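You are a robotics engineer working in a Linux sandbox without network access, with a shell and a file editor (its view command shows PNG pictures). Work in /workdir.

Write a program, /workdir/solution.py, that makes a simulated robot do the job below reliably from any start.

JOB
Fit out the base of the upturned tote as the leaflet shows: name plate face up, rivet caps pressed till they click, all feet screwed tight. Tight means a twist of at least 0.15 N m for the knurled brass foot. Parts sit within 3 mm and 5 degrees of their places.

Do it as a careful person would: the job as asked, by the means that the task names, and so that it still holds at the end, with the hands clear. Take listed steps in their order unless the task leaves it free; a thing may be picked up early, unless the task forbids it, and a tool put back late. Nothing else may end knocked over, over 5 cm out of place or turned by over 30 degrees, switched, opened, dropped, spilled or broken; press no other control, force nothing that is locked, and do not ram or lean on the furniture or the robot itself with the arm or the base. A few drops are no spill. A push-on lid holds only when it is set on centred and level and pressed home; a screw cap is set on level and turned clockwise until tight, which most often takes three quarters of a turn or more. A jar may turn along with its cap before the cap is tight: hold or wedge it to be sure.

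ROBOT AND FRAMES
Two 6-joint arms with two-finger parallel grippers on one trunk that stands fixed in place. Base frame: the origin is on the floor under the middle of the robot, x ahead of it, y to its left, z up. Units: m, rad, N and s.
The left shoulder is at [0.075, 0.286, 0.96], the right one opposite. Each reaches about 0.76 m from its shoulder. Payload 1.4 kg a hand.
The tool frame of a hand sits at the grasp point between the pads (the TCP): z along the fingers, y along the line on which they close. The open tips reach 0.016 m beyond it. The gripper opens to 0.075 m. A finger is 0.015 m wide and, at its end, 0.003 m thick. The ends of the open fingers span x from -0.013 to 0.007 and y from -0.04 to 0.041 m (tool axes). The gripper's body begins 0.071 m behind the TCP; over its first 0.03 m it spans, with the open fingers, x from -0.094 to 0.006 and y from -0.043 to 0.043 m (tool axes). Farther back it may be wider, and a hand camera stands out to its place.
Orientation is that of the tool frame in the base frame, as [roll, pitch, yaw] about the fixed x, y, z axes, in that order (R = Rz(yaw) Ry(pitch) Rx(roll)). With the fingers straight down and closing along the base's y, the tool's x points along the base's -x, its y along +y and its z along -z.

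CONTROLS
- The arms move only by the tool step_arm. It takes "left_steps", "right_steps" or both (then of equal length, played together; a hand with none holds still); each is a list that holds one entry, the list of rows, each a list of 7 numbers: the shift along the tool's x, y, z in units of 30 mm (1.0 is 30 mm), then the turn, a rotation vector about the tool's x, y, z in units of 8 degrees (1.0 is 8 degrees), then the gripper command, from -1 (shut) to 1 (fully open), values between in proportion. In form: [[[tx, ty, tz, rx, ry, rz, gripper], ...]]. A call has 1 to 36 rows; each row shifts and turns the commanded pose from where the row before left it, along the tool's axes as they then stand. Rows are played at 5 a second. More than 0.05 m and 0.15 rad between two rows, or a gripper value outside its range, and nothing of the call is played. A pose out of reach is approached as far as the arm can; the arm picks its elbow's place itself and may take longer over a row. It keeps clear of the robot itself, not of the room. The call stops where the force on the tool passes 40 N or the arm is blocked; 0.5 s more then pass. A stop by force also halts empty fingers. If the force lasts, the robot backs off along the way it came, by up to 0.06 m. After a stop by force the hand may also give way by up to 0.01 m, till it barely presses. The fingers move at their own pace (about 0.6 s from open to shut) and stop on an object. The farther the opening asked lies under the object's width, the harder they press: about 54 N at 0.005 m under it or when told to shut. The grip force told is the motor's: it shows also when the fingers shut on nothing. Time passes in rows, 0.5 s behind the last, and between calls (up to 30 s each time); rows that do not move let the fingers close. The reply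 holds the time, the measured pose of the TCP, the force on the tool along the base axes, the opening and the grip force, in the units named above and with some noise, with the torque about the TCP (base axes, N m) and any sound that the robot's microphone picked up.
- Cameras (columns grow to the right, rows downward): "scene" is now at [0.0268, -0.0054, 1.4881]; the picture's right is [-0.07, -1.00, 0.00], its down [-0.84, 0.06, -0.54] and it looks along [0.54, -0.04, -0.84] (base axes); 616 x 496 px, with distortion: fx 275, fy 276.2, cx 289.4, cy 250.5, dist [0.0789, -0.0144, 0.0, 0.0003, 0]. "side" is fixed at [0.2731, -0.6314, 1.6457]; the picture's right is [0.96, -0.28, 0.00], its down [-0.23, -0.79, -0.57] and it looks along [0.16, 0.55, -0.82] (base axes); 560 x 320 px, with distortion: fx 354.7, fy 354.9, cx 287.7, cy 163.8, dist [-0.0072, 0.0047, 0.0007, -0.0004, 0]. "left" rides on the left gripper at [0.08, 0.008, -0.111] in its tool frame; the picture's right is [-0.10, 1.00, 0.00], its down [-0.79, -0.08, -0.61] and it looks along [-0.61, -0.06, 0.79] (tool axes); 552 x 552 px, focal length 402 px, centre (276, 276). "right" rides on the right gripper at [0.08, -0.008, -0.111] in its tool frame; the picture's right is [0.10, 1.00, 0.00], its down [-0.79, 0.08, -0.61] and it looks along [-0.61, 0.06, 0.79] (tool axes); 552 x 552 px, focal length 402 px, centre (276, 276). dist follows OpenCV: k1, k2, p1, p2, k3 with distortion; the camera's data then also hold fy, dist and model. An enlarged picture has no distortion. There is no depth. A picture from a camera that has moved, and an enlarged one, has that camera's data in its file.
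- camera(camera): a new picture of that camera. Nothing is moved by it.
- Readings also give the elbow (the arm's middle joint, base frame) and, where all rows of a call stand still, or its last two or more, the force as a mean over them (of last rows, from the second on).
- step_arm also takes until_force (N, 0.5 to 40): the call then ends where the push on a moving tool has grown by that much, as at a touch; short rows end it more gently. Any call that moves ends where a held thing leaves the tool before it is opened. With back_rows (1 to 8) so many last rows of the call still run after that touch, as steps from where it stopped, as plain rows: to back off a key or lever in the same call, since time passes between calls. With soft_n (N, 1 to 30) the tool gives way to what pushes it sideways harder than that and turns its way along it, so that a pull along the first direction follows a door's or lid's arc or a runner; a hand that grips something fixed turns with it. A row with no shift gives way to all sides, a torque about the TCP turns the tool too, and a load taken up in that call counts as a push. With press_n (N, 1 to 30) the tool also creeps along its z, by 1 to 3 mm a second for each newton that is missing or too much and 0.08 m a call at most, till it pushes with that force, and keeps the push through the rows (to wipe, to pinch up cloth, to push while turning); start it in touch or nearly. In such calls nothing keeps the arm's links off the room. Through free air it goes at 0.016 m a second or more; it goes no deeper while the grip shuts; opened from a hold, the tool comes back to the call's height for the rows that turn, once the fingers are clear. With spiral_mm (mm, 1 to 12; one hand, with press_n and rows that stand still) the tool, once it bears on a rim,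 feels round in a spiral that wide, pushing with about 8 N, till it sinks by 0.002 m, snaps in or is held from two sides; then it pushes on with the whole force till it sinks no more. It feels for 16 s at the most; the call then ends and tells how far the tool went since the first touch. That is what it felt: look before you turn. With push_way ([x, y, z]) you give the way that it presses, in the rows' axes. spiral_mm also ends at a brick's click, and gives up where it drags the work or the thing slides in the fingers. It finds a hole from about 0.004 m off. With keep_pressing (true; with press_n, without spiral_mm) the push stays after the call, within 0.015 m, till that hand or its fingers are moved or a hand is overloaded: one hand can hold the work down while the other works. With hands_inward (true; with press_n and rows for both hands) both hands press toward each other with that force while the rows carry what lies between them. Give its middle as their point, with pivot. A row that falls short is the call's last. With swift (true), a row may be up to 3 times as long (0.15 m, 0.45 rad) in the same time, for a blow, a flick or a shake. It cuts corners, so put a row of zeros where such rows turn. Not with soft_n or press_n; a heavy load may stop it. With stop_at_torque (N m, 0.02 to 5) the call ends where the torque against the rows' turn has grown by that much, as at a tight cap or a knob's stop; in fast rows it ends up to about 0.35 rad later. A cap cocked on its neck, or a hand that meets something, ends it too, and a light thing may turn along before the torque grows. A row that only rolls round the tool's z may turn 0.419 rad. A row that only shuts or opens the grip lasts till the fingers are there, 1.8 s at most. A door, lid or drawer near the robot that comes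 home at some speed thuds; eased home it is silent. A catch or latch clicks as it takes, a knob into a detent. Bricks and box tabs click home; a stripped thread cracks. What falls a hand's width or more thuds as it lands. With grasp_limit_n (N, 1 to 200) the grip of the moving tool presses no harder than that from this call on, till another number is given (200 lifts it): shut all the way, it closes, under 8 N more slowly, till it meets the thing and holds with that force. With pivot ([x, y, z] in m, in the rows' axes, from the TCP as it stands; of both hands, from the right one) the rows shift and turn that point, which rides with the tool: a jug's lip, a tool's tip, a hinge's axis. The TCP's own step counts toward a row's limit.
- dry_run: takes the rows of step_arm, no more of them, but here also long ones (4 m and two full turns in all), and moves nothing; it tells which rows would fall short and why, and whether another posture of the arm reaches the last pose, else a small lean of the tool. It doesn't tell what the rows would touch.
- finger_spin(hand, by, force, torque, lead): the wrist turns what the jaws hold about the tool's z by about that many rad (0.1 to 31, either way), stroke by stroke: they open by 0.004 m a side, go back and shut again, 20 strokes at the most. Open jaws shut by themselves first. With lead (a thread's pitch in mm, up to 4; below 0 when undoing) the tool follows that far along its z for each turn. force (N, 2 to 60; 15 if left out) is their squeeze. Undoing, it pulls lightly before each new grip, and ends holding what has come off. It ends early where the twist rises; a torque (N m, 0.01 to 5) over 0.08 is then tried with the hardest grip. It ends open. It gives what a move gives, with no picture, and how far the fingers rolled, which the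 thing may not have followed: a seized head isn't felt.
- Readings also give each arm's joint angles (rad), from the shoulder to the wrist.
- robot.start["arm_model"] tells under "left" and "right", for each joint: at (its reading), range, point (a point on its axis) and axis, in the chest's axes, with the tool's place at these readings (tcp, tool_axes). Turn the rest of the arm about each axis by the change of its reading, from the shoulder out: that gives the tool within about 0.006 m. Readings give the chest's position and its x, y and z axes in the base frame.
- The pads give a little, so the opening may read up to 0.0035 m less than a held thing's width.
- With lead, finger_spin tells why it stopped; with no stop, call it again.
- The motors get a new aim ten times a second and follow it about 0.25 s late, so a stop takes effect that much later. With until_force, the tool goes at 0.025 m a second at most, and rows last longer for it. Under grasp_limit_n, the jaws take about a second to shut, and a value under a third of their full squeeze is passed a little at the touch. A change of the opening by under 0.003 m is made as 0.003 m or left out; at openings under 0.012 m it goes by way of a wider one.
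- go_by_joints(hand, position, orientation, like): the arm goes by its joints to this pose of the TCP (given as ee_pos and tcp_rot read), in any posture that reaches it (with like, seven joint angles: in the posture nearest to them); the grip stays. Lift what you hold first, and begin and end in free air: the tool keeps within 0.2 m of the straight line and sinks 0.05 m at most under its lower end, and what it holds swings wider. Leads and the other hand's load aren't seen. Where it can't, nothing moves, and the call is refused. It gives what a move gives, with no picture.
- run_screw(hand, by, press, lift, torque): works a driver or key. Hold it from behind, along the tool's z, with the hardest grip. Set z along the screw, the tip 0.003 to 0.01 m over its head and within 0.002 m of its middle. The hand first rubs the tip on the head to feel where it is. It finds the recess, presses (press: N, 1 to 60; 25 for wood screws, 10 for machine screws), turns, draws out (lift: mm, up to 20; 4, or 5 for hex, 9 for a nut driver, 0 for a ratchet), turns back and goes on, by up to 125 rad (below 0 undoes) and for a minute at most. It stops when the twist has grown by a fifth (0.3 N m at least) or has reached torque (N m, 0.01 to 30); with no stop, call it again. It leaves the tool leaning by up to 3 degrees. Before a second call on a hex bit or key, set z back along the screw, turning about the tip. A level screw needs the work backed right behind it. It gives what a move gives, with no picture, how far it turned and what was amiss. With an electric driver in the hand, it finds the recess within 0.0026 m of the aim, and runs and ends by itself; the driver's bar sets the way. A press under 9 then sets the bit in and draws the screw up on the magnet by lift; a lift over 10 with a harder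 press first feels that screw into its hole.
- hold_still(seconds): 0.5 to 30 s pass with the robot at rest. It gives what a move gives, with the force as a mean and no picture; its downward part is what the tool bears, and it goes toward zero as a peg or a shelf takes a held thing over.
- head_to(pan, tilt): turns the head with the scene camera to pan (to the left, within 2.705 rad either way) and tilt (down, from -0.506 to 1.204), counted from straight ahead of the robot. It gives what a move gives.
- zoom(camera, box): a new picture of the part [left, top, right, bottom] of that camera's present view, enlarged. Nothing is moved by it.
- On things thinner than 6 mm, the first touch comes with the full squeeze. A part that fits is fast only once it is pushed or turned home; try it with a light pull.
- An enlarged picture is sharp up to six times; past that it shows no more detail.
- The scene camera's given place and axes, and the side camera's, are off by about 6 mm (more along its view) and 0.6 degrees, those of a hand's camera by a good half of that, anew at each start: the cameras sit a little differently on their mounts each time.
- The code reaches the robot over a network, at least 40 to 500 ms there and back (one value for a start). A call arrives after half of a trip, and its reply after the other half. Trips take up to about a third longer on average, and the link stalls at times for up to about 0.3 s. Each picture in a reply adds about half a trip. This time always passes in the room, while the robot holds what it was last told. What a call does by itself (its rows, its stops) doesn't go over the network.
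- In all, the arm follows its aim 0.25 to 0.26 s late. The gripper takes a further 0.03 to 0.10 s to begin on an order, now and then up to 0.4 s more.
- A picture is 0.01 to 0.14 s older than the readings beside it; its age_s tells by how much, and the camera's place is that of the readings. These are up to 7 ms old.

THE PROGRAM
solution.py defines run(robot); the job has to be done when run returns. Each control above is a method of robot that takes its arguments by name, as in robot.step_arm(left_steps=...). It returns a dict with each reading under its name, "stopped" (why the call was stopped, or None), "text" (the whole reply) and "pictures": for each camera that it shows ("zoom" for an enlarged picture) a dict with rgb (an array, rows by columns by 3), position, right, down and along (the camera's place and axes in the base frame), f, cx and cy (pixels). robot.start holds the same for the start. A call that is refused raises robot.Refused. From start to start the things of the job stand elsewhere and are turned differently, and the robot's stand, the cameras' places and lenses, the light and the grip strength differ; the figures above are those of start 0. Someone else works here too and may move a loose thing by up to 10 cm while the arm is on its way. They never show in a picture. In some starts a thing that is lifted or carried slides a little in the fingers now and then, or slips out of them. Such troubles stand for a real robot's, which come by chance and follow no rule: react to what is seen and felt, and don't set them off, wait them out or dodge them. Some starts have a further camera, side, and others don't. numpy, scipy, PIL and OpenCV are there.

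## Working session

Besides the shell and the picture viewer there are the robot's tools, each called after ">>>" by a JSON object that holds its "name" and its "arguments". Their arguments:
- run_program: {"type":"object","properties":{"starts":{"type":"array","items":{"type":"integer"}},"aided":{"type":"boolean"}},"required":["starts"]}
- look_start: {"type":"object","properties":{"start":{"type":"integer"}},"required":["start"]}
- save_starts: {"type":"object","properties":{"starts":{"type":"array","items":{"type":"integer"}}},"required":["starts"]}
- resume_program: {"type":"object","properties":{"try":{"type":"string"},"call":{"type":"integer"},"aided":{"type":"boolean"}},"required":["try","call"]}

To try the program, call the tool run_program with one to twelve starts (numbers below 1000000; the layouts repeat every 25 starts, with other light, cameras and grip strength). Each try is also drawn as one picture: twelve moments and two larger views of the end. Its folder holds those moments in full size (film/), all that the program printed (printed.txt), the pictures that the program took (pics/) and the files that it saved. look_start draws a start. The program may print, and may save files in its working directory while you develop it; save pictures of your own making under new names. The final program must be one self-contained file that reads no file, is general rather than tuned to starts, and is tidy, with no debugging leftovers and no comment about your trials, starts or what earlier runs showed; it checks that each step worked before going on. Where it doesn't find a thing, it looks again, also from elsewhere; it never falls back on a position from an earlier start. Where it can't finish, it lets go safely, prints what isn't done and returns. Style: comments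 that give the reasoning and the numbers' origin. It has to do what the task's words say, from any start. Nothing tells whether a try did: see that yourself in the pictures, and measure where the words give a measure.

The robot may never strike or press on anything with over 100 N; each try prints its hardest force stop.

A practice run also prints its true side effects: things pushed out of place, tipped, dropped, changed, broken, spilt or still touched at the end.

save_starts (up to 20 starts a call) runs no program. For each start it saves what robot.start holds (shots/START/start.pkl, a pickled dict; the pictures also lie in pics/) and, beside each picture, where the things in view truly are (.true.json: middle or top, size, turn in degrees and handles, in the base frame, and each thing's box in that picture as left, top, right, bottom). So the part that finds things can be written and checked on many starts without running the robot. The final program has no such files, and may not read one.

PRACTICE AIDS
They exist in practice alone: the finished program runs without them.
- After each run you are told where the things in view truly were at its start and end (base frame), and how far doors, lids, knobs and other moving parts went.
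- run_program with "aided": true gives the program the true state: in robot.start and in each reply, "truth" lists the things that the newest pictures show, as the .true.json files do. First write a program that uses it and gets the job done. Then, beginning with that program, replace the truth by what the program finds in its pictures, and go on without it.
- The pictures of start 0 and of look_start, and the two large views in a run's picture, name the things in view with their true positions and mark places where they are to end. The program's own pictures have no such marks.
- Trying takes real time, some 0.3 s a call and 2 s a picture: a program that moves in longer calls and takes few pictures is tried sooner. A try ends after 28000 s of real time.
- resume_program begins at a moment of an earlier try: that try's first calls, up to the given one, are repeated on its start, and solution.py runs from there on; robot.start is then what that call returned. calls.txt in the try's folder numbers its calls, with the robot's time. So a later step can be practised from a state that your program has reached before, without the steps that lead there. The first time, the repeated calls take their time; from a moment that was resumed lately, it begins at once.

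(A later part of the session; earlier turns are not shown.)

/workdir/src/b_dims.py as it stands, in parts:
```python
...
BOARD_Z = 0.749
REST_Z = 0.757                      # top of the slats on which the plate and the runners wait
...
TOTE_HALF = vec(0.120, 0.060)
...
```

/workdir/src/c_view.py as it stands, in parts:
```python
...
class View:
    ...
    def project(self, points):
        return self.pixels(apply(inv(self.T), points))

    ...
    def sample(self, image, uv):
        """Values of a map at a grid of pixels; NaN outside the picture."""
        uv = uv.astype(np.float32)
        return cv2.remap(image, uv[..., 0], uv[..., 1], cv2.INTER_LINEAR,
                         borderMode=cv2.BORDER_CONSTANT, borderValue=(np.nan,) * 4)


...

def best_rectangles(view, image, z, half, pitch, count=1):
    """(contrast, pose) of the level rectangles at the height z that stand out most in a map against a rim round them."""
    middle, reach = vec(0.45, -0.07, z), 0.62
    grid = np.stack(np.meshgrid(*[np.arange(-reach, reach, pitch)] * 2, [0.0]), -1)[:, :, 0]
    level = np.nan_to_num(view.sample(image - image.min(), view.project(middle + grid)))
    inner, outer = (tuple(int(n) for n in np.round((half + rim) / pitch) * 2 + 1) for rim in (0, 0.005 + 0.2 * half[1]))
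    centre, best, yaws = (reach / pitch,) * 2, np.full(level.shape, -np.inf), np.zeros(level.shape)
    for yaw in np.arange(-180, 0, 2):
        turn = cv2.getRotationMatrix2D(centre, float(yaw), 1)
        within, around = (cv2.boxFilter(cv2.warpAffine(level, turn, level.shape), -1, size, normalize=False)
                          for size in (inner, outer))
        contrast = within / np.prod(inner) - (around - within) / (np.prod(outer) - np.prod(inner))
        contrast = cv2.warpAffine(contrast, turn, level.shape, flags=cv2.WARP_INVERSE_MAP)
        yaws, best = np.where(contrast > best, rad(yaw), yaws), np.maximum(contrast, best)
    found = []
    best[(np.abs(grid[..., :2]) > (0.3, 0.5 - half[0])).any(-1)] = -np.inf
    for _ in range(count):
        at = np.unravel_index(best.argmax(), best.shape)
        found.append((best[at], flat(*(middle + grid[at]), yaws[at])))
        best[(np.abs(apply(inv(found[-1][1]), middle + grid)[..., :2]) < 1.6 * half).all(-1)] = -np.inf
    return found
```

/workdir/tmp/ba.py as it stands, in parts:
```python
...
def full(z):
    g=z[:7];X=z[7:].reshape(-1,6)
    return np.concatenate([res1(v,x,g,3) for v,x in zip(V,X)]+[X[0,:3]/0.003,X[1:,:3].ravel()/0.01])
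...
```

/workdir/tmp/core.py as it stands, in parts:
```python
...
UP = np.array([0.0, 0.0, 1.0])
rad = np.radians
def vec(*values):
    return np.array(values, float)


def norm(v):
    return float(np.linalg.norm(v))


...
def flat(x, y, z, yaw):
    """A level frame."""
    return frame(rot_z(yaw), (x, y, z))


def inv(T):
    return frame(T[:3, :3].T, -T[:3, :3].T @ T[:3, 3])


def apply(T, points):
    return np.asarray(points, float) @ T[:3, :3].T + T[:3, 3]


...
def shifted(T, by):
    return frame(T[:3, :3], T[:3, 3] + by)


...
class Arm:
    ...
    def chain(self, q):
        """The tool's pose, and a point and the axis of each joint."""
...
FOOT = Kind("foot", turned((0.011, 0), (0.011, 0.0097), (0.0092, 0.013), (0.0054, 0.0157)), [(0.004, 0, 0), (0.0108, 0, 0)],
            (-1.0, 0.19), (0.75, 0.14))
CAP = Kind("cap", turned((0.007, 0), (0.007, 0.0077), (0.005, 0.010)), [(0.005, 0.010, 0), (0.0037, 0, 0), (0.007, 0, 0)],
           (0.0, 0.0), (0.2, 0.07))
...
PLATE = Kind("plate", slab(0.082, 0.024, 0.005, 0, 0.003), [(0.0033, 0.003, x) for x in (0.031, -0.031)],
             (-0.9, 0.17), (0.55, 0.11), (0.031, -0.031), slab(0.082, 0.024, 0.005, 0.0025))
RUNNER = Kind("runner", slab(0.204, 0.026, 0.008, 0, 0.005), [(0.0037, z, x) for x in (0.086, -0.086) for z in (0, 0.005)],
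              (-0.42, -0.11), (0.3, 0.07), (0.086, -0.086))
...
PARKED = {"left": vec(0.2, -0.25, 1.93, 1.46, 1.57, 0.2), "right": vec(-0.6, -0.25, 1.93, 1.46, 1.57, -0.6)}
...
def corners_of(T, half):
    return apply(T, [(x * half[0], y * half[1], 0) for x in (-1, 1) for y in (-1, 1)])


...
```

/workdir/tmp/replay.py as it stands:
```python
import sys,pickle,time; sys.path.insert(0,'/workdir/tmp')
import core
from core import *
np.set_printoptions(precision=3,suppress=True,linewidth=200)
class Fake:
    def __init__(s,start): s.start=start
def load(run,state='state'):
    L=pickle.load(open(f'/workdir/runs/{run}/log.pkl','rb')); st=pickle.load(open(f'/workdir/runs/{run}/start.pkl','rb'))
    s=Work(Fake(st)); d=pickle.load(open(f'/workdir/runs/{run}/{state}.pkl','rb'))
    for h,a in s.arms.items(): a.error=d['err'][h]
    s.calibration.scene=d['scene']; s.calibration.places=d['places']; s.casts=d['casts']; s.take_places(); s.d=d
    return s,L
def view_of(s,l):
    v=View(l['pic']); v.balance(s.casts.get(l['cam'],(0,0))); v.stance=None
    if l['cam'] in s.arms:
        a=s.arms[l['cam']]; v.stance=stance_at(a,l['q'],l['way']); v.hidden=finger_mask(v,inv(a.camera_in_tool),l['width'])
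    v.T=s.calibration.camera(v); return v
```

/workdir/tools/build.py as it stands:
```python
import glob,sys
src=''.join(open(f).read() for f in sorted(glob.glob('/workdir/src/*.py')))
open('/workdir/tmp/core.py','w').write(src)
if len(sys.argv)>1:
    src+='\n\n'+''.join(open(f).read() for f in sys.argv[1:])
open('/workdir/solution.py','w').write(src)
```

View /workdir/tmp/a.png

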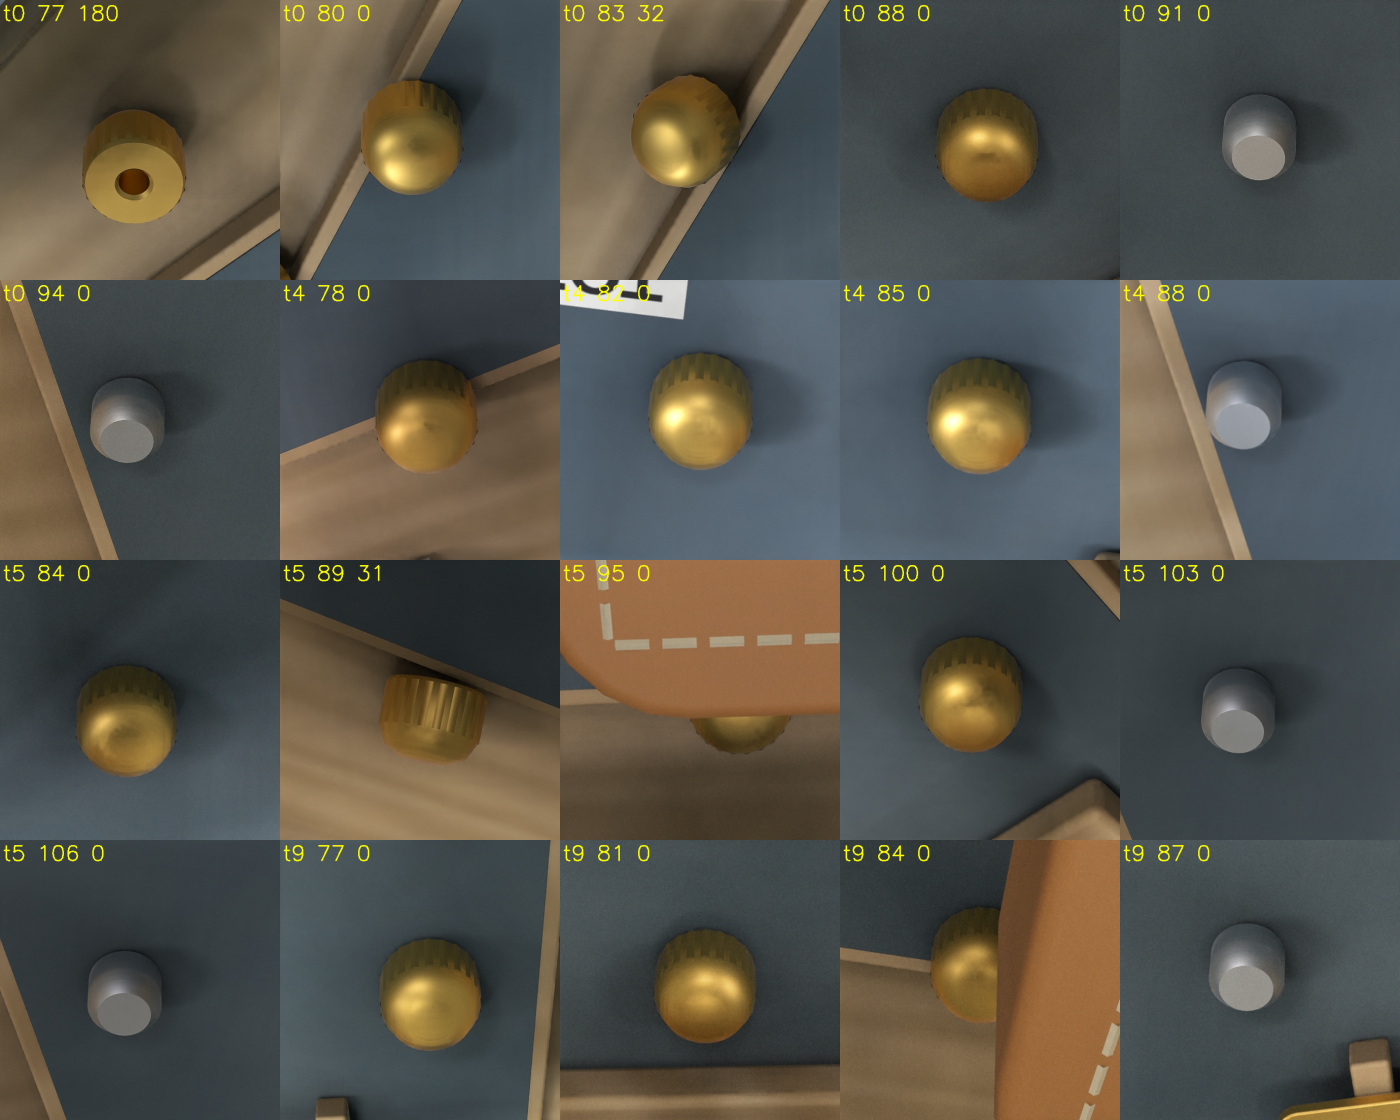

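View /workdir/tmp/b.png

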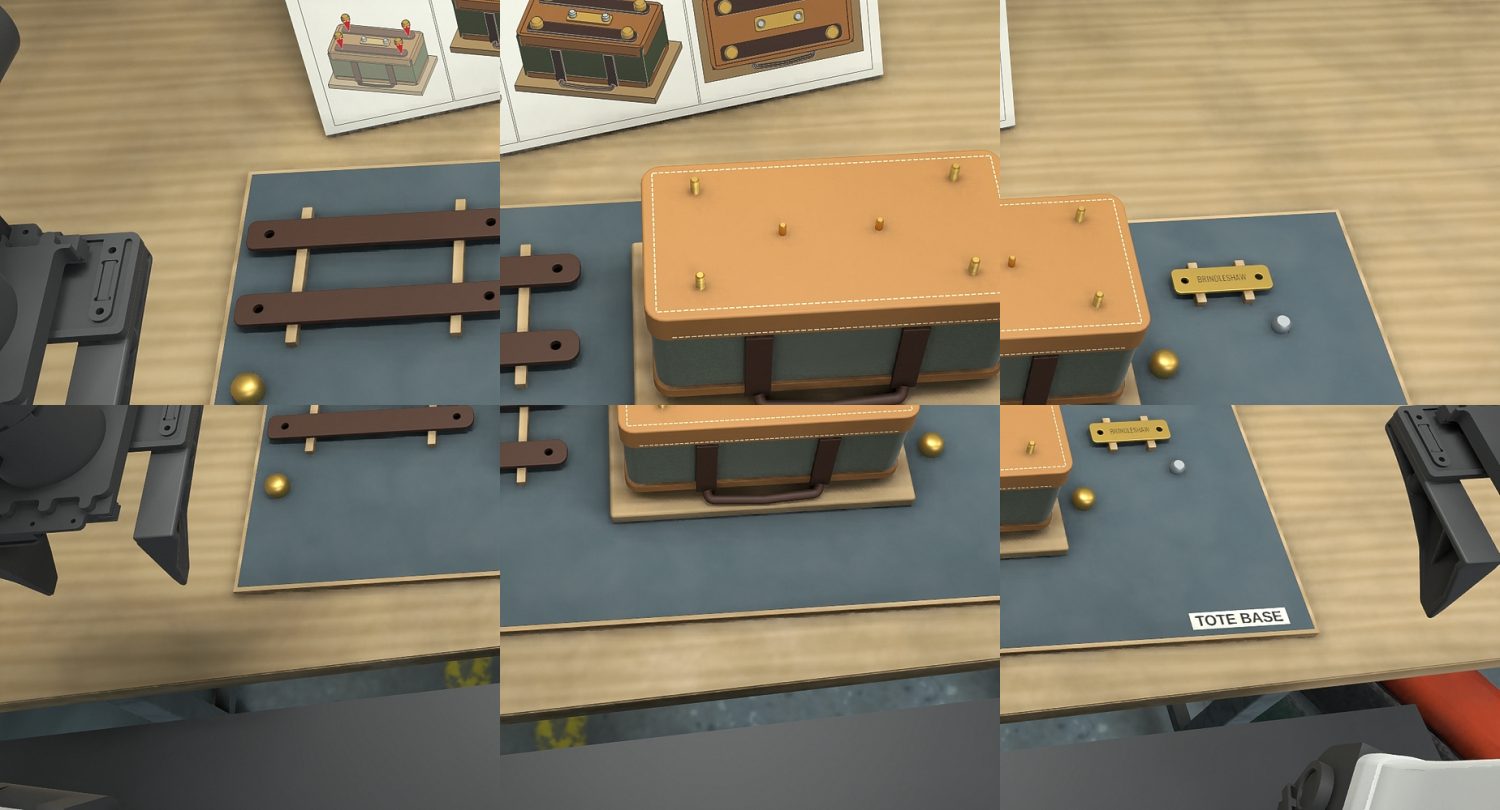

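```bash
cd /workdir && cat dev/t5.py dev/t4.py && ls runs && grep -l 'stroke' runs/*/printed.txt | head
```

```text
def run(robot):
    s=Dev(robot); a=s.arms['right']; a.jaw=0.024
    s.restore('012_start5')
    try:
        s.grip(a,0.06); T=s.calibration.tote
        foot=min((apply(T,p) for p in STUDS),key=lambda p:norm(p-a.base))+(0,0,0.012)
        cap=apply(s.off,vec(0.381,-0.169,0.881))
        def zoom(p,half,tag):
            v=s.look('right',tag=tag+'_full'); uv=v.project(p); k=half*v.f/apply(inv(v.T),p)[2]
            if (uv-k).min()>0 and (uv+k).max()<552: s.look('right',[uv[0]-k,uv[1]-k,uv[0]+k,uv[1]+k],tag=tag)
        for name,p,half in (('foot',foot,0.02),('cap',cap,0.02),('stud',apply(T,STUDS[2]+(0,0,0.006)),0.02),('post',apply(T,POSTS[1]+(0,0,0.004)),0.02)):
            for yaw,lean in ((-60,0),(-20,25),(20,38),(20,-12),(60,15),(100,0))[:6 if name in('foot','cap') else 4]:
                R=attitude(rad(yaw),rad(lean)); al=R@vec(-0.55,0,0.83)
                P=frame(R,p-al*0.02); P[2,3]=max(P[2,3],TOTE_Z+0.042)
                q=a.solve(P)
                if q is None or gap(arm_hull(a,q,0.06),s.boxes())<0.002: print('skip',name,yaw,lean); continue
                s.travel(a,P); zoom(p,half,name)
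        p=apply(s.off,vec(0.468,-0.43,0.754))
        for yaw,lean in ((-60,0),(-20,25),(20,35),(20,0)):
            R=attitude(rad(yaw),rad(lean)); al=R@vec(-0.55,0,0.83); P=frame(R,p-al*0.02); P[2,3]=max(P[2,3],BOARD_Z+0.035)
            q=a.solve(P)
            if q is None or gap(arm_hull(a,q,0.06),s.boxes())<0.002: print('skip',yaw,lean); continue
            s.travel(a,P); zoom(p,0.02,'cap2')
    finally: s.save()
def run(robot):
    s=Dev(robot); a=s.arms['right']; a.jaw=0.031
    s.restore('012_start5')
    try:
        s.shift(a,(0,0,0.04))
        T=s.off@flat(0.458,-0.329,REST_Z,rad(-91)); H=pick(s,a,PLATE,T,hold(0,1,0,-0.002),'plate')
        seat=lambda T,h:T@flat(0,0,h,0) if (T[0,0]*H[0,0]<0) else T@flat(0,0,h,np.pi)
        T=s.calibration.tote; s.travel(a,seat(T,0.03)@inv(H))
        for k,h in enumerate((0.014,0.0105)):
            H,v=in_hand(s,a,PLATE,H,vec(.001,.001,.001,0.02,0.02,0.02),f'pl{k}'); T=tote_from(s,v); servo(s,a,PLATE,H,seat(T,h))
        s.shift(a,(0,0,-0.010),0.002,until_force=4); s.say(a,'touch'); print('rel',unnudge(inv(seat(T,0))@a.tool@H))
        H,v=in_hand(s,a,PLATE,H,vec(.001,.001,.001,0.02,0.02,0.02),'pl3'); print(tr(s,'plate'))
        s.grip(a,0.036); s.shift(a,(0,0,0.04)); v=s.look('right'); print(tr(s,'plate'))
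        P,sh=fit_part(PLATE,v,seat(tote_from(s,v),0),vec(.002,.002,.002,0.03,0.03,0.03)); print(unnudge(inv(seat(T,0))@P),sh)
        for n,(xy,post,lean) in enumerate([((0.314,-0.414),POSTS[0],0),((0.464,-0.429),POSTS[1],rad(30))]):
            T=s.off@flat(*xy,BOARD_Z,0); T[:3,:3]=rot_z(np.arctan2(*(T[:3,3]-a.base)[1::-1]))
            H=pick(s,a,CAP,T,hold(lean,0,0,0.002),f'cap{n}')
            seat=lambda T,h:flat(*apply(T,post+(0,0,h)),0.3)
            T=s.calibration.tote; s.travel(a,seat(T,0.03)@inv(H))
            for k,h in enumerate((0.014,0.0105)):
                H,v=in_hand(s,a,CAP,H,vec(.001,.001,.001,0.02,0.02,0),f'c{n}{k}'); T=tote_from(s,v); servo(s,a,CAP,H,seat(T,h))
            s.shift(a,(0,0,-0.010),0.002,until_force=4); s.say(a,'touch'); print('rel',unnudge(inv(seat(T,0))@a.tool@H))
            H,v=in_hand(s,a,CAP,H,vec(.001,.001,.001,0.02,0.02,0),f'c{n}3'); print(tr(s,'cap',apply(T,post)))
            for f in (6,12,18,25):
                s.play(a,[np.eye(4)]*5,press_n=f,push_way=[float(x) for x in a.tool[:3,:3].T@-UP]); s.say(a,'press'); print('rel',unnudge(inv(seat(T,0))@a.tool@H))
                H,v=in_hand(s,a,CAP,H,vec(.001,.001,.001,0.02,0.02,0),f'c{n}p{f}'); print(tr(s,'cap',apply(T,post)))
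                if 'click' in s.reply['text']: break
            s.shift(a,(0,0,0.003)); s.grip(a,0.024); s.shift(a,(0,0,0.04)); s.look('right'); print(tr(s,'cap',apply(T,post)))
    finally: s.save()
001_start0
003_start0
004_start5
005_start5
006_start10
006_start6
006_start7
007_start10
007_start6
007_start7
008_start5
008_start6
009_start3
009_start5
010_start5
011_start5
012_start5
013_start5
014_start5
015_start5
016_start5
017_start5
018_start0
018_start6
019_start6
020_start6
021_start6
022_start0
023_start6
024_start0
025_start0
026_start0
027_start0
027_start6
028_start0
028_start4
028_start5
028_start9
runs/014_start5/printed.txt
```

```bash
cd /workdir && cut -c1-230 runs/014_start5/printed.txt | head -70; cut -c1-230 runs/015_start5/printed.txt | head -50; python3 - <<'E'
import sys; sys.path.insert(0,'/workdir/tmp')
from replay import *
s,L=load('028_start0'); a=s.arms['right']; print(a.limits); T,p,ax=a.chain(PARKED['right']); print(apply(inv(T),p), ax@T[:3,:3])
E
```

```text
start 256.6 [ 0.3325 -0.2113  0.9013] z [ 0.013  0.001 -1.   ] yaw 18.3 F [1.91 0.76 3.56] T [ 0.02  0.01 -0.04] w 0.0203 17.8 []
spin 315.7 [ 0.3319 -0.2141  0.8926] z [-0.007  0.001 -1.   ] yaw -107.7 F [0.35 0.73 0.08] T [ 0.01  0.   -0.02] w 0.0748 0.1 ['fingers rolled: 1.78', 'strokes: 4']
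([0.318, -0.209, 0.891], 137.0, 0, {'foot_top_z': [0.883, 0.899]})
spin 354.8 [ 0.3289 -0.2277  0.8909] z [-0.022 -0.011 -1.   ] yaw -109.9 F [ 0.08 -0.25  0.6 ] T [-0.03 -0.02  0.02] w 0.0 19.9 ['fingers rolled: 0.035', 'strokes: 2', 'stopped: the grip shut on nothing']
([0.318, -0.209, 0.891], 155.0, 0, {'foot_top_z': [0.883, 0.899]})
spin 357.0 [ 0.3288 -0.2277  0.8909] z [-0.022 -0.011 -1.   ] yaw -109.9 F [ 0.31 -0.31  0.75] T [-0.04  0.   -0.02] w 0.0 19.3 ['fingers rolled: 0.0', 'strokes: 0', 'stopped: the jaws are shut, and hold nothing']
([0.318, -0.209, 0.891], 155.0, 0, {'foot_top_z': [0.883, 0.899]})
spin 359.2 [ 0.3288 -0.2277  0.8908] z [-0.022 -0.011 -1.   ] yaw -109.9 F [ 0.19 -0.15  0.68] T [-0.01  0.    0.  ] w 0.0 19.5 ['fingers rolled: 0.0', 'strokes: 0', 'stopped: the jaws are shut, and hold nothing']
([0.318, -0.209, 0.891], 155.0, 0, {'foot_top_z': [0.883, 0.899]})
spin 361.4 [ 0.3288 -0.2277  0.8908] z [-0.022 -0.011 -1.   ] yaw -109.9 F [0.27 0.11 0.58] T [-0.03  0.01  0.01] w 0.0 19.8 ['fingers rolled: 0.0', 'strokes: 0', 'stopped: the jaws are shut, and hold nothing']
([0.318, -0.209, 0.891], 155.0, 0, {'foot_top_z': [0.883, 0.899]})
spin 363.6 [ 0.3288 -0.2277  0.8908] z [-0.022 -0.011 -1.   ] yaw -109.9 F [ 0.28 -0.2   0.74] T [-0.05  0.03  0.01] w 0.0 19.0 ['fingers rolled: 0.0', 'strokes: 0', 'stopped: the jaws are shut, and hold nothing']
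([0.318, -0.209, 0.891], 155.0, 0, {'foot_top_z': [0.883, 0.899]})
spin 365.8 [ 0.3288 -0.2277  0.8908] z [-0.022 -0.011 -1.   ] yaw -109.9 F [ 0.35 -0.09  0.7 ] T [-0.04  0.    0.01] w 0.0 19.8 ['fingers rolled: 0.0', 'strokes: 0', 'stopped: the jaws are shut, and hold nothing']
([0.318, -0.209, 0.891], 155.0, 0, {'foot_top_z': [0.883, 0.899]})
spin 368.0 [ 0.3288 -0.2277  0.8908] z [-0.022 -0.011 -1.   ] yaw -109.9 F [ 0.15 -0.14  0.69] T [0.01 0.   0.01] w 0.0 18.9 ['fingers rolled: 0.0', 'strokes: 0', 'stopped: the jaws are shut, and hold nothing']
([0.318, -0.209, 0.891], 155.0, 0, {'foot_top_z': [0.883, 0.899]})
spin 370.2 [ 0.3288 -0.2277  0.8908] z [-0.022 -0.011 -1.   ] yaw -109.9 F [ 0.13 -0.39  0.85] T [-0.03  0.   -0.02] w 0.0 19.3 ['fingers rolled: 0.0', 'strokes: 0', 'stopped: the jaws are shut, and hold nothing']
([0.318, -0.209, 0.891], 155.0, 0, {'foot_top_z': [0.883, 0.899]})
spin 372.4 [ 0.3288 -0.2277  0.8908] z [-0.022 -0.011 -1.   ] yaw -109.9 F [ 0.04 -0.41  0.73] T [-0.08 -0.01 -0.01] w 0.0 19.1 ['fingers rolled: 0.0', 'strokes: 0', 'stopped: the jaws are shut, and hold nothing']
([0.318, -0.209, 0.891], 155.0, 0, {'foot_top_z': [0.883, 0.899]})
spin 374.6 [ 0.3288 -0.2276  0.8908] z [-0.022 -0.011 -1.   ] yaw -109.9 F [ 0.22 -0.12  0.73] T [-0.03  0.02 -0.01] w 0.0 19.2 ['fingers rolled: 0.0', 'strokes: 0', 'stopped: the jaws are shut, and hold nothing']
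([0.318, -0.209, 0.891], 155.0, 0, {'foot_top_z': [0.883, 0.899]})
spin 376.8 [ 0.3288 -0.2276  0.8908] z [-0.022 -0.011 -1.   ] yaw -109.9 F [ 0.12 -0.18  0.8 ] T [-0.02  0.03  0.03] w 0.0 18.6 ['fingers rolled: 0.0', 'strokes: 0', 'stopped: the jaws are shut, and hold nothing']
([0.318, -0.209, 0.891], 155.0, 0, {'foot_top_z': [0.883, 0.899]})
h 0.008902580350150457 0.9166666666666666 ([0.318, -0.209, 0.891], -123.0, 0, {'foot_top_z': [0.883, 0.899]})
grip 264.8 [ 0.3331 -0.2108  0.9008] z [ 0.011 -0.001 -1.   ] yaw 108.2 F [0.49 0.21 0.06] T [0.02 0.03 0.01] w 0.0209 21.1 []
  turn 267.0 [ 0.3318 -0.2121  0.9001] z [ 0.01  -0.004 -1.   ] yaw 48.7 F [0.2 1.2 0.5] T [0.03 0.13 0.08] w 0.0209 22.1 []
  turn 269.2 [ 0.3315 -0.2113  0.8994] z [-0.005 -0.018 -1.   ] yaw -11.3 F [2.4 0.1 1.3] T [ 0.23 -0.02  0.05] w 0.0212 21.7 []
  turn 271.4 [ 0.3324 -0.2109  0.8997] z [-0.015 -0.007 -1.   ] yaw -71.3 F [ 4.9  1.7 -0.1] T [0.08 0.08 0.04] w 0.0212 21.8 []
h 0.00849908605928218 0.875 ([0.318, -0.209, 0.89], 59.0, 0, {'foot_top_z': [0.882, 0.898]})
grip 280.1 [ 0.3327 -0.2091  0.9017] z [ 0.008  0.005 -1.   ] yaw 109.1 F [1.73 1.01 0.1 ] T [ 0.01  0.04 -0.02] w 0.0209 22.3 []
  turn 282.3 [ 0.3331 -0.2098  0.9011] z [ 0.018 -0.004 -1.   ] yaw 49.9 F [-1.4 -1.2  0.1] T [0.13 0.17 0.05] w 0.0209 22.2 []
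  turn 284.5 [ 0.3341 -0.2114  0.9008] z [-0.005 -0.018 -1.   ] yaw -10.3 F [1.  0.2 0.7] T [ 0.23 -0.03  0.05] w 0.0209 22.4 []
  turn 286.7 [ 0.3328 -0.213   0.9011] z [-0.017 -0.009 -1.   ] yaw -70.5 F [3.9 2.6 0.3] T [-0.04 -0.06  0.1 ] w 0.0209 22.3 []
h 0.007839934200467247 0.7916666666666666 ([0.318, -0.209, 0.89], -119.0, 0, {'foot_top_z': [0.882, 0.898]})
grip 296.9 [ 0.333 -0.21   0.901] z [ 0.001 -0.    -1.   ] yaw 108.2 F [-0.9  -0.09  0.01] T [ 0.06 -0.09  0.05] w 0.0209 21.7 []
  turn 299.3 [ 0.333  -0.2104  0.9003] z [ 0.007 -0.003 -1.   ] yaw 48.8 F [-1.   0.4  0.5] T [-0.12  0.01  0.04] w 0.0209 21.6 []
  turn 301.4 [ 0.3334 -0.2119  0.8999] z [-0.002 -0.004 -1.   ] yaw -11.4 F [-2.   0.3  0.2] T [-0.01 -0.07  0.08] w 0.0209 21.8 []
  turn 303.6 [ 0.3327 -0.2123  0.9   ] z [-0.007 -0.003 -1.   ] yaw -71.1 F [ 3.1  0.8 -0.2] T [ 0.11 -0.13  0.04] w 0.0209 21.2 []
h 0.007361367165653054 0.8541666666666666 ([0.318, -0.209, 0.889], 64.0, 0, {'foot_top_z': [0.881, 0.897]})
grip 314.7 [ 0.3329 -0.2095  0.9005] z [ 0.003  0.005 -1.   ] yaw 108.2 F [-0.33  0.13  0.58] T [ 0.03  0.08 -0.01] w 0.0209 21.7 []
  turn 316.9 [ 0.333  -0.2111  0.8998] z [ 0.008  0.001 -1.   ] yaw 49.0 F [-0.4  2.1  1.1] T [0.02 0.06 0.06] w 0.0206 21.0 []
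  turn 319.6 [ 0.3334 -0.2119  0.8996] z [ 0.005 -0.005 -1.   ] yaw -11.0 F [1.6 1.7 1.3] T [ 0.01 -0.01  0.03] w 0.0206 24.8 []
  turn 321.8 [ 0.3328 -0.2125  0.8995] z [ 0.003 -0.011 -1.   ] yaw -71.0 F [3.2 3.1 0.7] T [-0.06 -0.01  0.05] w 0.0203 24.3 []
h 0.007103203534124414 0.6666666666666666 ([0.318, -0.209, 0.889], -109.0, 0, {'foot_top_z': [0.881, 0.897]})
grip 332.7 [ 0.3333 -0.2102  0.8997] z [ 0.005  0.004 -1.   ] yaw 108.3 F [-1.12  0.1  -0.12] T [ 0.01 -0.04  0.  ] w 0.0203 24.0 []
  turn 334.9 [ 0.333  -0.2112  0.899 ] z [ 0.019  0.001 -1.   ] yaw 48.8 F [-1.7 -0.3 -0.3] T [0.05 0.18 0.08] w 0.0203 24.0 []
  turn 337.1 [ 0.3328 -0.2123  0.8985] z [ 0.001 -0.015 -1.   ] yaw -11.6 F [-3.8  0.   0.3] T [ 0.12 -0.11  0.03] w 0.0203 24.0 []
  turn 339.3 [ 0.3328 -0.2126  0.899 ] z [-0.006 -0.008 -1.   ] yaw -70.9 F [5.9 3.3 0.5] T [-0.1   0.12  0.08] w 0.0203 23.5 []
h 0.007356550372643267 0.8541666666666666 ([0.318, -0.209, 0.888], 73.0, 0, {'foot_top_z': [0.88, 0.896]})
grip 348.1 [ 0.3327 -0.2103  0.8996] z [ 0.001 -0.    -1.   ] yaw 108.5 F [ 0.   -0.25  0.05] T [ 0.05 -0.01 -0.04] w 0.0203 24.6 []
  turn 350.3 [ 0.3324 -0.2106  0.8989] z [ 0.008 -0.004 -1.   ] yaw 49.6 F [-0.1 -1.7  0.8] T [ 0.08 -0.01  0.01] w 0.0203 24.4 []
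  turn 352.5 [ 0.3325 -0.211   0.8987] z [-0.005 -0.012 -1.   ] yaw -10.2 F [-2.4 -1.9  1.4] T [ 0.25 -0.04  0.08] w 0.0203 24.8 []
  turn 354.7 [ 0.3328 -0.2114  0.8986] z [-0.01  -0.002 -1.   ] yaw -70.3 F [4.3 0.2 0.8] T [ 0.12 -0.09  0.05] w 0.0203 24.6 []
h 0.005783498716190882 0.8541666666666666 ([0.318, -0.209, 0.888], -105.0, 0, {'foot_top_z': [0.88, 0.896]})
grip 364.1 [ 0.3329 -0.2103  0.9001] z [ 0.006  0.004 -1.   ] yaw 108.7 F [-0.53 -0.44 -0.09] T [ 0.03  0.08 -0.01] w 0.0203 24.8 []
  turn 366.3 [ 0.3329 -0.2105  0.8995] z [ 0.014 -0.011 -1.   ] yaw 49.6 F [0.2 1.5 2.4] T [-0.02  0.08  0.05] w 0.0203 25.1 []
  turn 368.4 [ 0.3332 -0.2117  0.8992] z [ 0.001 -0.011 -1.   ] yaw -10.9 F [3.3 1.6 1. ] T [-0.06  0.07  0.09] w 0.0203 24.2 []
  turn 370.6 [ 0.3328 -0.2125  0.8991] z [-0.014 -0.011 -1.   ] yaw -70.5 F [-0.9  0.7  0. ] T [ 0.1  -0.14  0.08] w 0.0203 24.6 []
h 0.006126582610782472 0.7916666666666666 ([0.318, -0.209, 0.887], 75.0, 0, {'foot_top_z': [0.879, 0.895]})
grip 379.3 [ 0.3327 -0.2089  0.8987] z [ 0.004  0.004 -1.   ] yaw 108.6 F [ 0.85 -0.36 -0.09] T [0.02 0.11 0.  ] w 0.0203 24.8 []
  turn 381.5 [ 0.3331 -0.2097  0.898 ] z [ 0.016 -0.005 -1.   ] yaw 49.6 F [-1.2 -1.9  0.3] T [0.   0.17 0.12] w 0.0203 24.0 []
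  turn 383.6 [ 0.3338 -0.2114  0.8978] z [-0.008 -0.019 -1.   ] yaw -10.4 F [-1.1 -0.7 -0.7] T [ 0.19 -0.07  0.08] w 0.0203 24.1 []
  turn 385.8 [ 0.3333 -0.2128  0.8979] z [-0.014 -0.003 -1.   ] yaw -70.0 F [ 5.   0.4 -1.1] T [0.09 0.14 0.19] w 0.0203 24.3 []
h 0.005029479341916221 0.7916666666666666 ([0.318, -0.209, 0.887], -104.0, 0, {'foot_top_z': [0.879, 0.895]})
grip 395.4 [ 0.3331 -0.2103  0.8981] z [ 0.003 -0.001 -1.   ] yaw 108.5 F [-1.07 -0.77 -0.34] T [0.04 0.02 0.02] w 0.0203 25.5 []
  turn 397.6 [ 0.3332 -0.2105  0.8973] z [ 0.006 -0.009 -1.   ] yaw 51.2 F [1.  1.8 1.1] T [0.07 0.04 0.31] w 0.0206 22.3 []
  turn 399.8 [ 0.333  -0.2117  0.8967] z [-0.003 -0.003 -1.   ] yaw -10.6 F [3.1 1.4 1. ] T [ 0.03 -0.03  0.09] w 0.0206 22.6 []
  turn 402.0 [ 0.3347 -0.217   0.8972] z [ 0.001 -0.026 -1.   ] yaw -69.9 F [ 1.8 -0.8  0.2] T [ 0.1  -0.09  0.02] w 0.0209 23.5 []
h 0.0044375261269324895 0.7291666666666666 ([0.318, -0.209, 0.887], -123.0, 0, {'foot_top_z': [0.879, 0.895]})
grip 412.4 [ 0.3332 -0.2103  0.8972] z [ 0.006 -0.005 -1.   ] yaw 108.1 F [-1.04 -0.47 -0.1 ] T [0.01 0.   0.06] w 0.0209 22.5 []
  turn 414.8 [ 0.3338 -0.2106  0.8965] z [ 0.004 -0.001 -1.   ] yaw 50.1 F [0.5 2.  1.8] T [-0.14  0.04  0.24] w 0.0206 25.1 []
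  turn 417.0 [ 0.3342 -0.2126  0.8962] z [-0.002 -0.003 -1.   ] yaw -11.4 F [4.9 1.4 2.1] T [ 0.02 -0.05  0.06] w 0.0203 24.5 []
  turn 419.2 [ 0.3347 -0.2183  0.8968] z [ 0.014 -0.02  -1.   ] yaw -71.1 F [-1.4 -1.3  0.7] T [ 0.06 -0.04  0.05] w 0.0203 24.0 []
[[-2.583 -1.536  0.45  -1.536  0.035 -2.059]
 [ 3.019  2.059  3.054  1.536  3.107  2.059]]
[[ 0.126  0.116  0.089]
 [ 0.109  0.104  0.048]
 [ 0.162  0.141 -0.208]
 [-0.044  0.    -0.24 ]
 [-0.077 -0.022 -0.166]
 [-0.044 -0.    -0.131]] [[-0.002 -0.    -1.   ]
 [-0.565  0.825  0.001]
 [-0.565  0.825  0.001]
 [-0.565  0.825  0.001]
 [ 0.825  0.565  0.   ]
 [-0.    -0.     1.   ]]
```

```bash
cd /workdir && python3 - <<'E'
s=open('src/c_view.py').read()
i=s.index('def best_rectangles')
s=s[:i]+'''def patches(view, image, z, half, pitch):
    """Yields (contrast, pose) of the level rectangles at the height z that stand out most in a map, best first. The
    contrast is taken against the most similar of the four neighbouring strips, so that corners and bands count little."""
    middle, reach = vec(0.45, -0.07, z), 0.62
    grid = middle + np.stack(np.meshgrid(*[np.arange(-reach, reach, pitch)] * 2, [0.0]), -1)[:, :, 0]
    uv = np.where(apply(inv(view.T), grid)[..., 2:] > 0.03, view.project(grid), -9)
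    level = np.nan_to_num(view.sample(np.where(view.hidden, 0, image).astype(np.float32), uv))
    (a, b), rim = np.round(half / pitch).astype(int), int(np.ceil((0.003 + 0.1 * half[1]) / pitch))
    best, yaws = np.full(level.shape, -np.inf), np.zeros(level.shape)
    for yaw in np.arange(-180, 0, 2) if a > b else [0]:
        turn = cv2.getRotationMatrix2D((reach / pitch,) * 2, float(yaw), 1)
        turned = cv2.warpAffine(level, turn, level.shape)
        sides, ends = cv2.blur(turned, (2 * a + 1, 2 * rim + 1)), cv2.blur(turned, (2 * rim + 1, 2 * b + 1))
        around = np.max([np.roll(strips, way * (n + rim + 2), axis) for way in (-1, 1)
                         for strips, n, axis in ((sides, b, 0), (ends, a, 1))], 0)
        contrast = cv2.warpAffine(cv2.blur(turned, (2 * a + 1, 2 * b + 1)) - around, turn, level.shape, flags=cv2.WARP_INVERSE_MAP)
        yaws, best = np.where(contrast > best, rad(yaw), yaws), np.maximum(contrast, best)
    best[(np.abs(grid - middle)[..., :2] > (0.35, 0.6 - half[0])).any(-1)] = -np.inf
    while True:
        at = np.unravel_index(best.argmax(), best.shape)
        T = flat(*grid[at], yaws[at])
        yield best[at], T
        best[(np.abs(apply(inv(T), grid)[..., :2]) < 1.5 * half + 0.004).all(-1)] = -np.inf
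'''
open('src/c_view.py','w').write(s)
E
python3 tools/build.py dev/common.py dev/t12.py
cat > tmp/find1.py <<'E'
import sys; sys.path.insert(0,'/workdir/tmp')
from replay import *
MAPS={FOOT:lambda v:np.clip((v.yellow-0.04)/0.09,0,1),PLATE:lambda v:np.clip((v.yellow-0.04)/0.09,0,1),
      CAP:lambda v:1/(1+((v.blue-0.03)/0.15)**4+(v.yellow/0.08)**4),RUNNER:lambda v:np.clip((-0.03-v.yellow)/0.06,0,1)}
for run in sys.argv[1:]:
    s,L=load(run); P=[(n,T) for n,T,c in s.d['loose']]
    for l in [L[1]]+[l for l in L if l['cam']!='scene' and l['box'] is None][2:20:4]:
        v=view_of(s,l); t=s.bench.tote.T
        cv2.fillConvexPoly(v.hidden,cv2.convexHull(v.project(np.vstack([corners_of(shifted(t,z*UP),TOTE_HALF+0.003) for z in (0.01,-0.11)])).round().astype(np.int32)),1)
        print(run,l['n'],l['cam'])
        for k in (FOOT,CAP,PLATE,RUNNER):
            t0=time.time(); out=[]
            for c,T in itertools.islice(patches(v,MAPS[k](v),(BOARD_Z if k.round else REST_Z)+k.height*(0.5 if k.round else 1),k.half*(0.7 if k.round else 0.95),0.0015 if k.round else 0.003),7 if k.round else 3):
                if c<0.1: break
                d=min([norm((T-Q)[:2,3]) for n,Q in P if n==k.name]+[9]); b=apply(inv(s.bench.board),T[:3,3])
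                out.append(f"{c:.2f}{'*%.0f'%(d*1000) if d<0.015 else '(%.2f,%.2f)'%(b[0],b[1])}")
            print('    ',k.name,' '.join(out),'  t',round(time.time()-t0,1))
E
python3 tmp/find1.py 028_start0 028_start4 028_start9
```

```text
028_start0 5 scene
     foot 0.90*7 0.81*1 0.81*4 0.76*1 0.34(-0.38,-0.25) 0.16(0.27,-0.23) 0.16(0.23,-0.25)   t 0.3
     cap 0.66*5 0.55*5 0.30(-0.32,0.11) 0.27(-0.20,0.11) 0.26(0.27,0.05) 0.25(0.23,0.05) 0.25(-0.36,0.10)   t 0.2
     plate 0.86*2 0.52(-0.15,-0.26) 0.51(0.32,-0.26)   t 0.2
     runner 0.90*2 0.87*2 0.26(0.06,0.33)   t 0.2
028_start0 14 left
     foot 0.52*8 0.33*6   t 0.1
     cap 0.60(-0.09,0.28) 0.44(-0.07,0.29) 0.42(-0.20,-0.29) 0.39(-0.21,-0.28) 0.36(-0.19,-0.29) 0.29(-0.03,-0.14) 0.26(-0.08,-0.08)   t 0.2
     plate 0.26(-0.21,-0.19) 0.25(-0.24,-0.19) 0.23(-0.22,-0.21)   t 0.2
     runner 0.78*5 0.72*9 0.21(-0.35,-0.01)   t 0.2
028_start0 26 left
     foot 0.70*2 0.61*8 0.48*8 0.16(0.11,-0.24) 0.14(0.09,-0.22) 0.11(0.14,0.01)   t 0.2
     cap 0.30(0.28,0.06) 0.27(0.26,0.06) 0.25(0.22,0.06) 0.23(0.30,0.09) 0.22(0.15,-0.25) 0.22(0.24,0.10) 0.20(0.15,0.01)   t 0.2
     plate 0.75(0.10,-0.23) 0.65*8 0.31(0.03,-0.16)   t 0.2
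     runner 0.50(-0.19,0.08) 0.29(0.21,-0.22) 0.26(-0.21,0.01)   t 0.2
028_start0 38 right
     foot 0.79*6 0.66*7   t 0.1
     cap 0.65*5 0.61*2 0.48(-0.08,-0.09) 0.32(-0.01,0.22) 0.26(0.00,0.26) 0.26(-0.00,0.24) 0.20(0.00,0.27)   t 0.2
     plate 0.71*2 0.21(0.21,0.10) 0.19(0.21,0.05)   t 0.2
     runner    t 0.2
028_start0 50 right
     foot    t 0.1
     cap 0.28(0.02,0.29) 0.25(0.01,0.31) 0.24(-0.21,0.27) 0.23(-0.33,0.10) 0.20(-0.18,0.03) 0.20(-0.18,0.10) 0.19(0.01,0.30)   t 0.3
     plate    t 0.2
     runner 0.92*4 0.85*8 0.19(-0.15,0.05)   t 0.2
028_start0 69 right
     foot    t 0.1
     cap 0.69*2 0.65*3 0.11(0.27,0.05) 0.10(0.27,0.10)   t 0.2
     plate 0.89*2 0.17(0.28,0.05) 0.16(0.21,0.05)   t 0.2
     runner    t 0.2
028_start4 5 scene
     foot 0.82*3 0.82*4 0.74*2 0.59(0.15,0.26) 0.58(-0.07,0.28) 0.57(-0.12,0.36) 0.49(-0.03,0.26)   t 0.2
     cap 0.44*3 0.39(0.21,-0.23) 0.29(-0.32,0.11) 0.28(-0.20,0.11) 0.26(-0.11,0.10) 0.25(0.23,0.10) 0.25(-0.38,-0.24)   t 0.3
     plate 0.86*6 0.46(-0.16,-0.24) 0.37(0.00,0.25)   t 0.2
     runner 0.89*1 0.84*3 0.34(0.13,0.29)   t 0.2
028_start4 14 left
     foot 0.24(-0.05,0.35) 0.15(-0.03,0.37)   t 0.1
     cap 0.40(-0.32,0.11) 0.23(-0.10,0.14) 0.22*7 0.21(-0.19,-0.01) 0.20(-0.32,-0.02) 0.18(-0.36,0.07) 0.18(-0.15,0.10)   t 0.2
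     plate 0.15(-0.03,0.35) 0.12(-0.05,0.37) 0.10(-0.07,0.33)   t 0.2
     runner 0.87*2 0.66*3 0.20(-0.11,0.09)   t 0.2
028_start4 26 left
     foot 0.55(0.07,0.31) 0.39(0.05,0.34) 0.31(0.14,-0.27) 0.30*3 0.29(0.11,-0.23) 0.23(0.09,0.32) 0.16(0.12,-0.25)   t 0.2
     cap 0.45*6 0.34(0.37,0.00) 0.30(0.09,0.32) 0.25(-0.11,0.11) 0.25(0.11,0.36) 0.24(0.27,-0.27) 0.21(0.20,-0.17)   t 0.2
     plate 0.78(0.12,-0.25) 0.21(0.15,-0.26) 0.20(0.08,-0.23)   t 0.2
     runner 0.34(0.24,-0.27) 0.18(0.07,-0.05) 0.15(0.16,-0.23)   t 0.2
028_start4 39 right
     foot    t 0.1
     cap 0.40(-0.16,0.35) 0.32(-0.32,0.11) 0.24(-0.31,-0.01) 0.24(-0.33,-0.01) 0.23(-0.18,0.10) 0.22(-0.18,0.27) 0.21(-0.20,0.11)   t 0.2
     plate 0.18(-0.25,-0.24) 0.12(-0.30,-0.24) 0.11(-0.22,-0.26)   t 0.2
     runner 0.90*8 0.77*4 0.18(-0.16,-0.01)   t 0.2
028_start4 51 right
     foot 0.63(0.12,0.30) 0.44*3 0.39(-0.11,0.33) 0.33(0.17,0.35) 0.32(0.18,0.26) 0.25(-0.08,0.32) 0.10(0.48,0.00)   t 0.2
     cap 0.52*2 0.30(0.15,0.11) 0.26(0.27,0.05) 0.24(0.27,0.10) 0.23(0.23,0.10) 0.23(0.23,0.05) 0.21(0.36,0.13)   t 0.2
     plate 0.86*3 0.24(0.15,0.32) 0.23(0.13,0.28)   t 0.2
     runner 0.33(-0.08,0.35) 0.32(0.09,0.35) 0.23(0.07,0.32)   t 0.2
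028_start4 70 right
     foot 0.61(0.13,0.37) 0.51(0.16,0.26) 0.16(0.43,0.23) 0.11(0.41,0.19)   t 0.2
     cap 0.64(0.05,0.21) 0.53(0.03,0.22) 0.48(0.06,0.20) 0.34(0.07,0.19) 0.16(0.02,0.23) 0.14(0.36,0.13) 0.13(0.24,0.06)   t 0.3
     plate 0.88*6 0.17(0.28,0.10) 0.16(0.21,0.09)   t 0.2
     runner 0.14(-0.15,0.37)   t 0.2
028_start9 5 scene
     foot 0.81*3 0.78*3 0.63(-0.19,0.29) 0.59(0.02,0.33) 0.46(-0.16,0.29) 0.46(-0.11,0.28) 0.41(-0.15,0.34)   t 0.2
     cap 0.62*3 0.36(0.23,-0.22) 0.28(-0.32,0.11) 0.25(-0.13,0.28) 0.24(-0.18,0.29) 0.23(-0.20,0.11) 0.22(0.27,0.10)   t 0.2
     plate 0.86*3 0.41(-0.15,-0.24) 0.38(-0.13,0.28)   t 0.2
     runner 0.86*4 0.81*3 0.35(-0.01,0.35)   t 0.3
028_start9 14 left
     foot 0.60*3 0.30*8   t 0.1
     cap 0.34(-0.32,0.12) 0.26(-0.07,0.30) 0.25(-0.07,0.29) 0.22(-0.11,0.12) 0.20(-0.31,-0.02) 0.20(-0.06,0.31) 0.19(-0.06,0.33)   t 0.3
     plate 0.22(-0.34,-0.03) 0.21(-0.31,-0.05) 0.17(-0.32,-0.07)   t 0.3
     runner 0.81*5 0.69*5 0.22(-0.34,-0.00)   t 0.3
028_start9 26 left
     foot 0.27(-0.11,0.30) 0.18(-0.09,0.34) 0.17(-0.10,0.31)   t 0.2
     cap 0.30(-0.33,-0.00) 0.26(-0.32,0.11) 0.20(-0.31,-0.02) 0.20(-0.20,0.11) 0.18(-0.28,0.25) 0.17(-0.30,0.06) 0.17(-0.21,-0.01)   t 0.3
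     plate 0.46(-0.10,0.32) 0.23(-0.09,0.28) 0.18(-0.14,0.29)   t 0.2
     runner 0.87*3 0.84*2 0.18(-0.16,0.10)   t 0.2
028_start9 38 right
     foot 0.66*1 0.57(-0.02,0.37) 0.47(0.28,0.08) 0.36(0.04,0.33) 0.18*5 0.12(0.24,0.07)   t 0.2
     cap 0.67*4 0.34(-0.31,0.24) 0.25(0.15,0.11) 0.25(0.36,0.14) 0.22(0.22,0.10) 0.20(0.26,0.05) 0.18(0.00,0.37)   t 0.3
     plate 0.65*1 0.27(-0.01,0.34) 0.27(0.21,0.06)   t 0.2
     runner 0.30(0.06,0.33) 0.22(0.06,0.35) 0.22(-0.05,0.33)   t 0.3
028_start9 50 right
     foot 0.56(-0.01,0.36) 0.51(-0.21,0.31) 0.43(-0.25,0.33) 0.39(0.05,0.33)   t 0.2
     cap 0.34(0.01,0.37) 0.33(-0.22,-0.01) 0.30(-0.35,0.07) 0.29(-0.03,0.36) 0.29(-0.34,0.10) 0.29(-0.31,0.06) 0.27(-0.19,-0.01)   t 0.3
     plate 0.39(-0.23,0.32) 0.31(-0.00,0.35) 0.28(-0.00,0.33)   t 0.2
     runner 0.53(-0.27,0.08) 0.36(0.05,0.32) 0.24(0.05,0.34)   t 0.2
028_start9 69 right
     foot 0.76*3 0.41*10   t 0.1
     cap 0.72*1 0.16(0.11,0.13) 0.14(0.16,0.00) 0.12(0.22,0.10) 0.12(0.23,0.06) 0.11(0.36,0.14) 0.11(0.36,0.03)   t 0.2
     plate 0.85*3 0.17(0.18,-0.00) 0.16(0.21,0.10)   t 0.2
     runner    t 0.2
```

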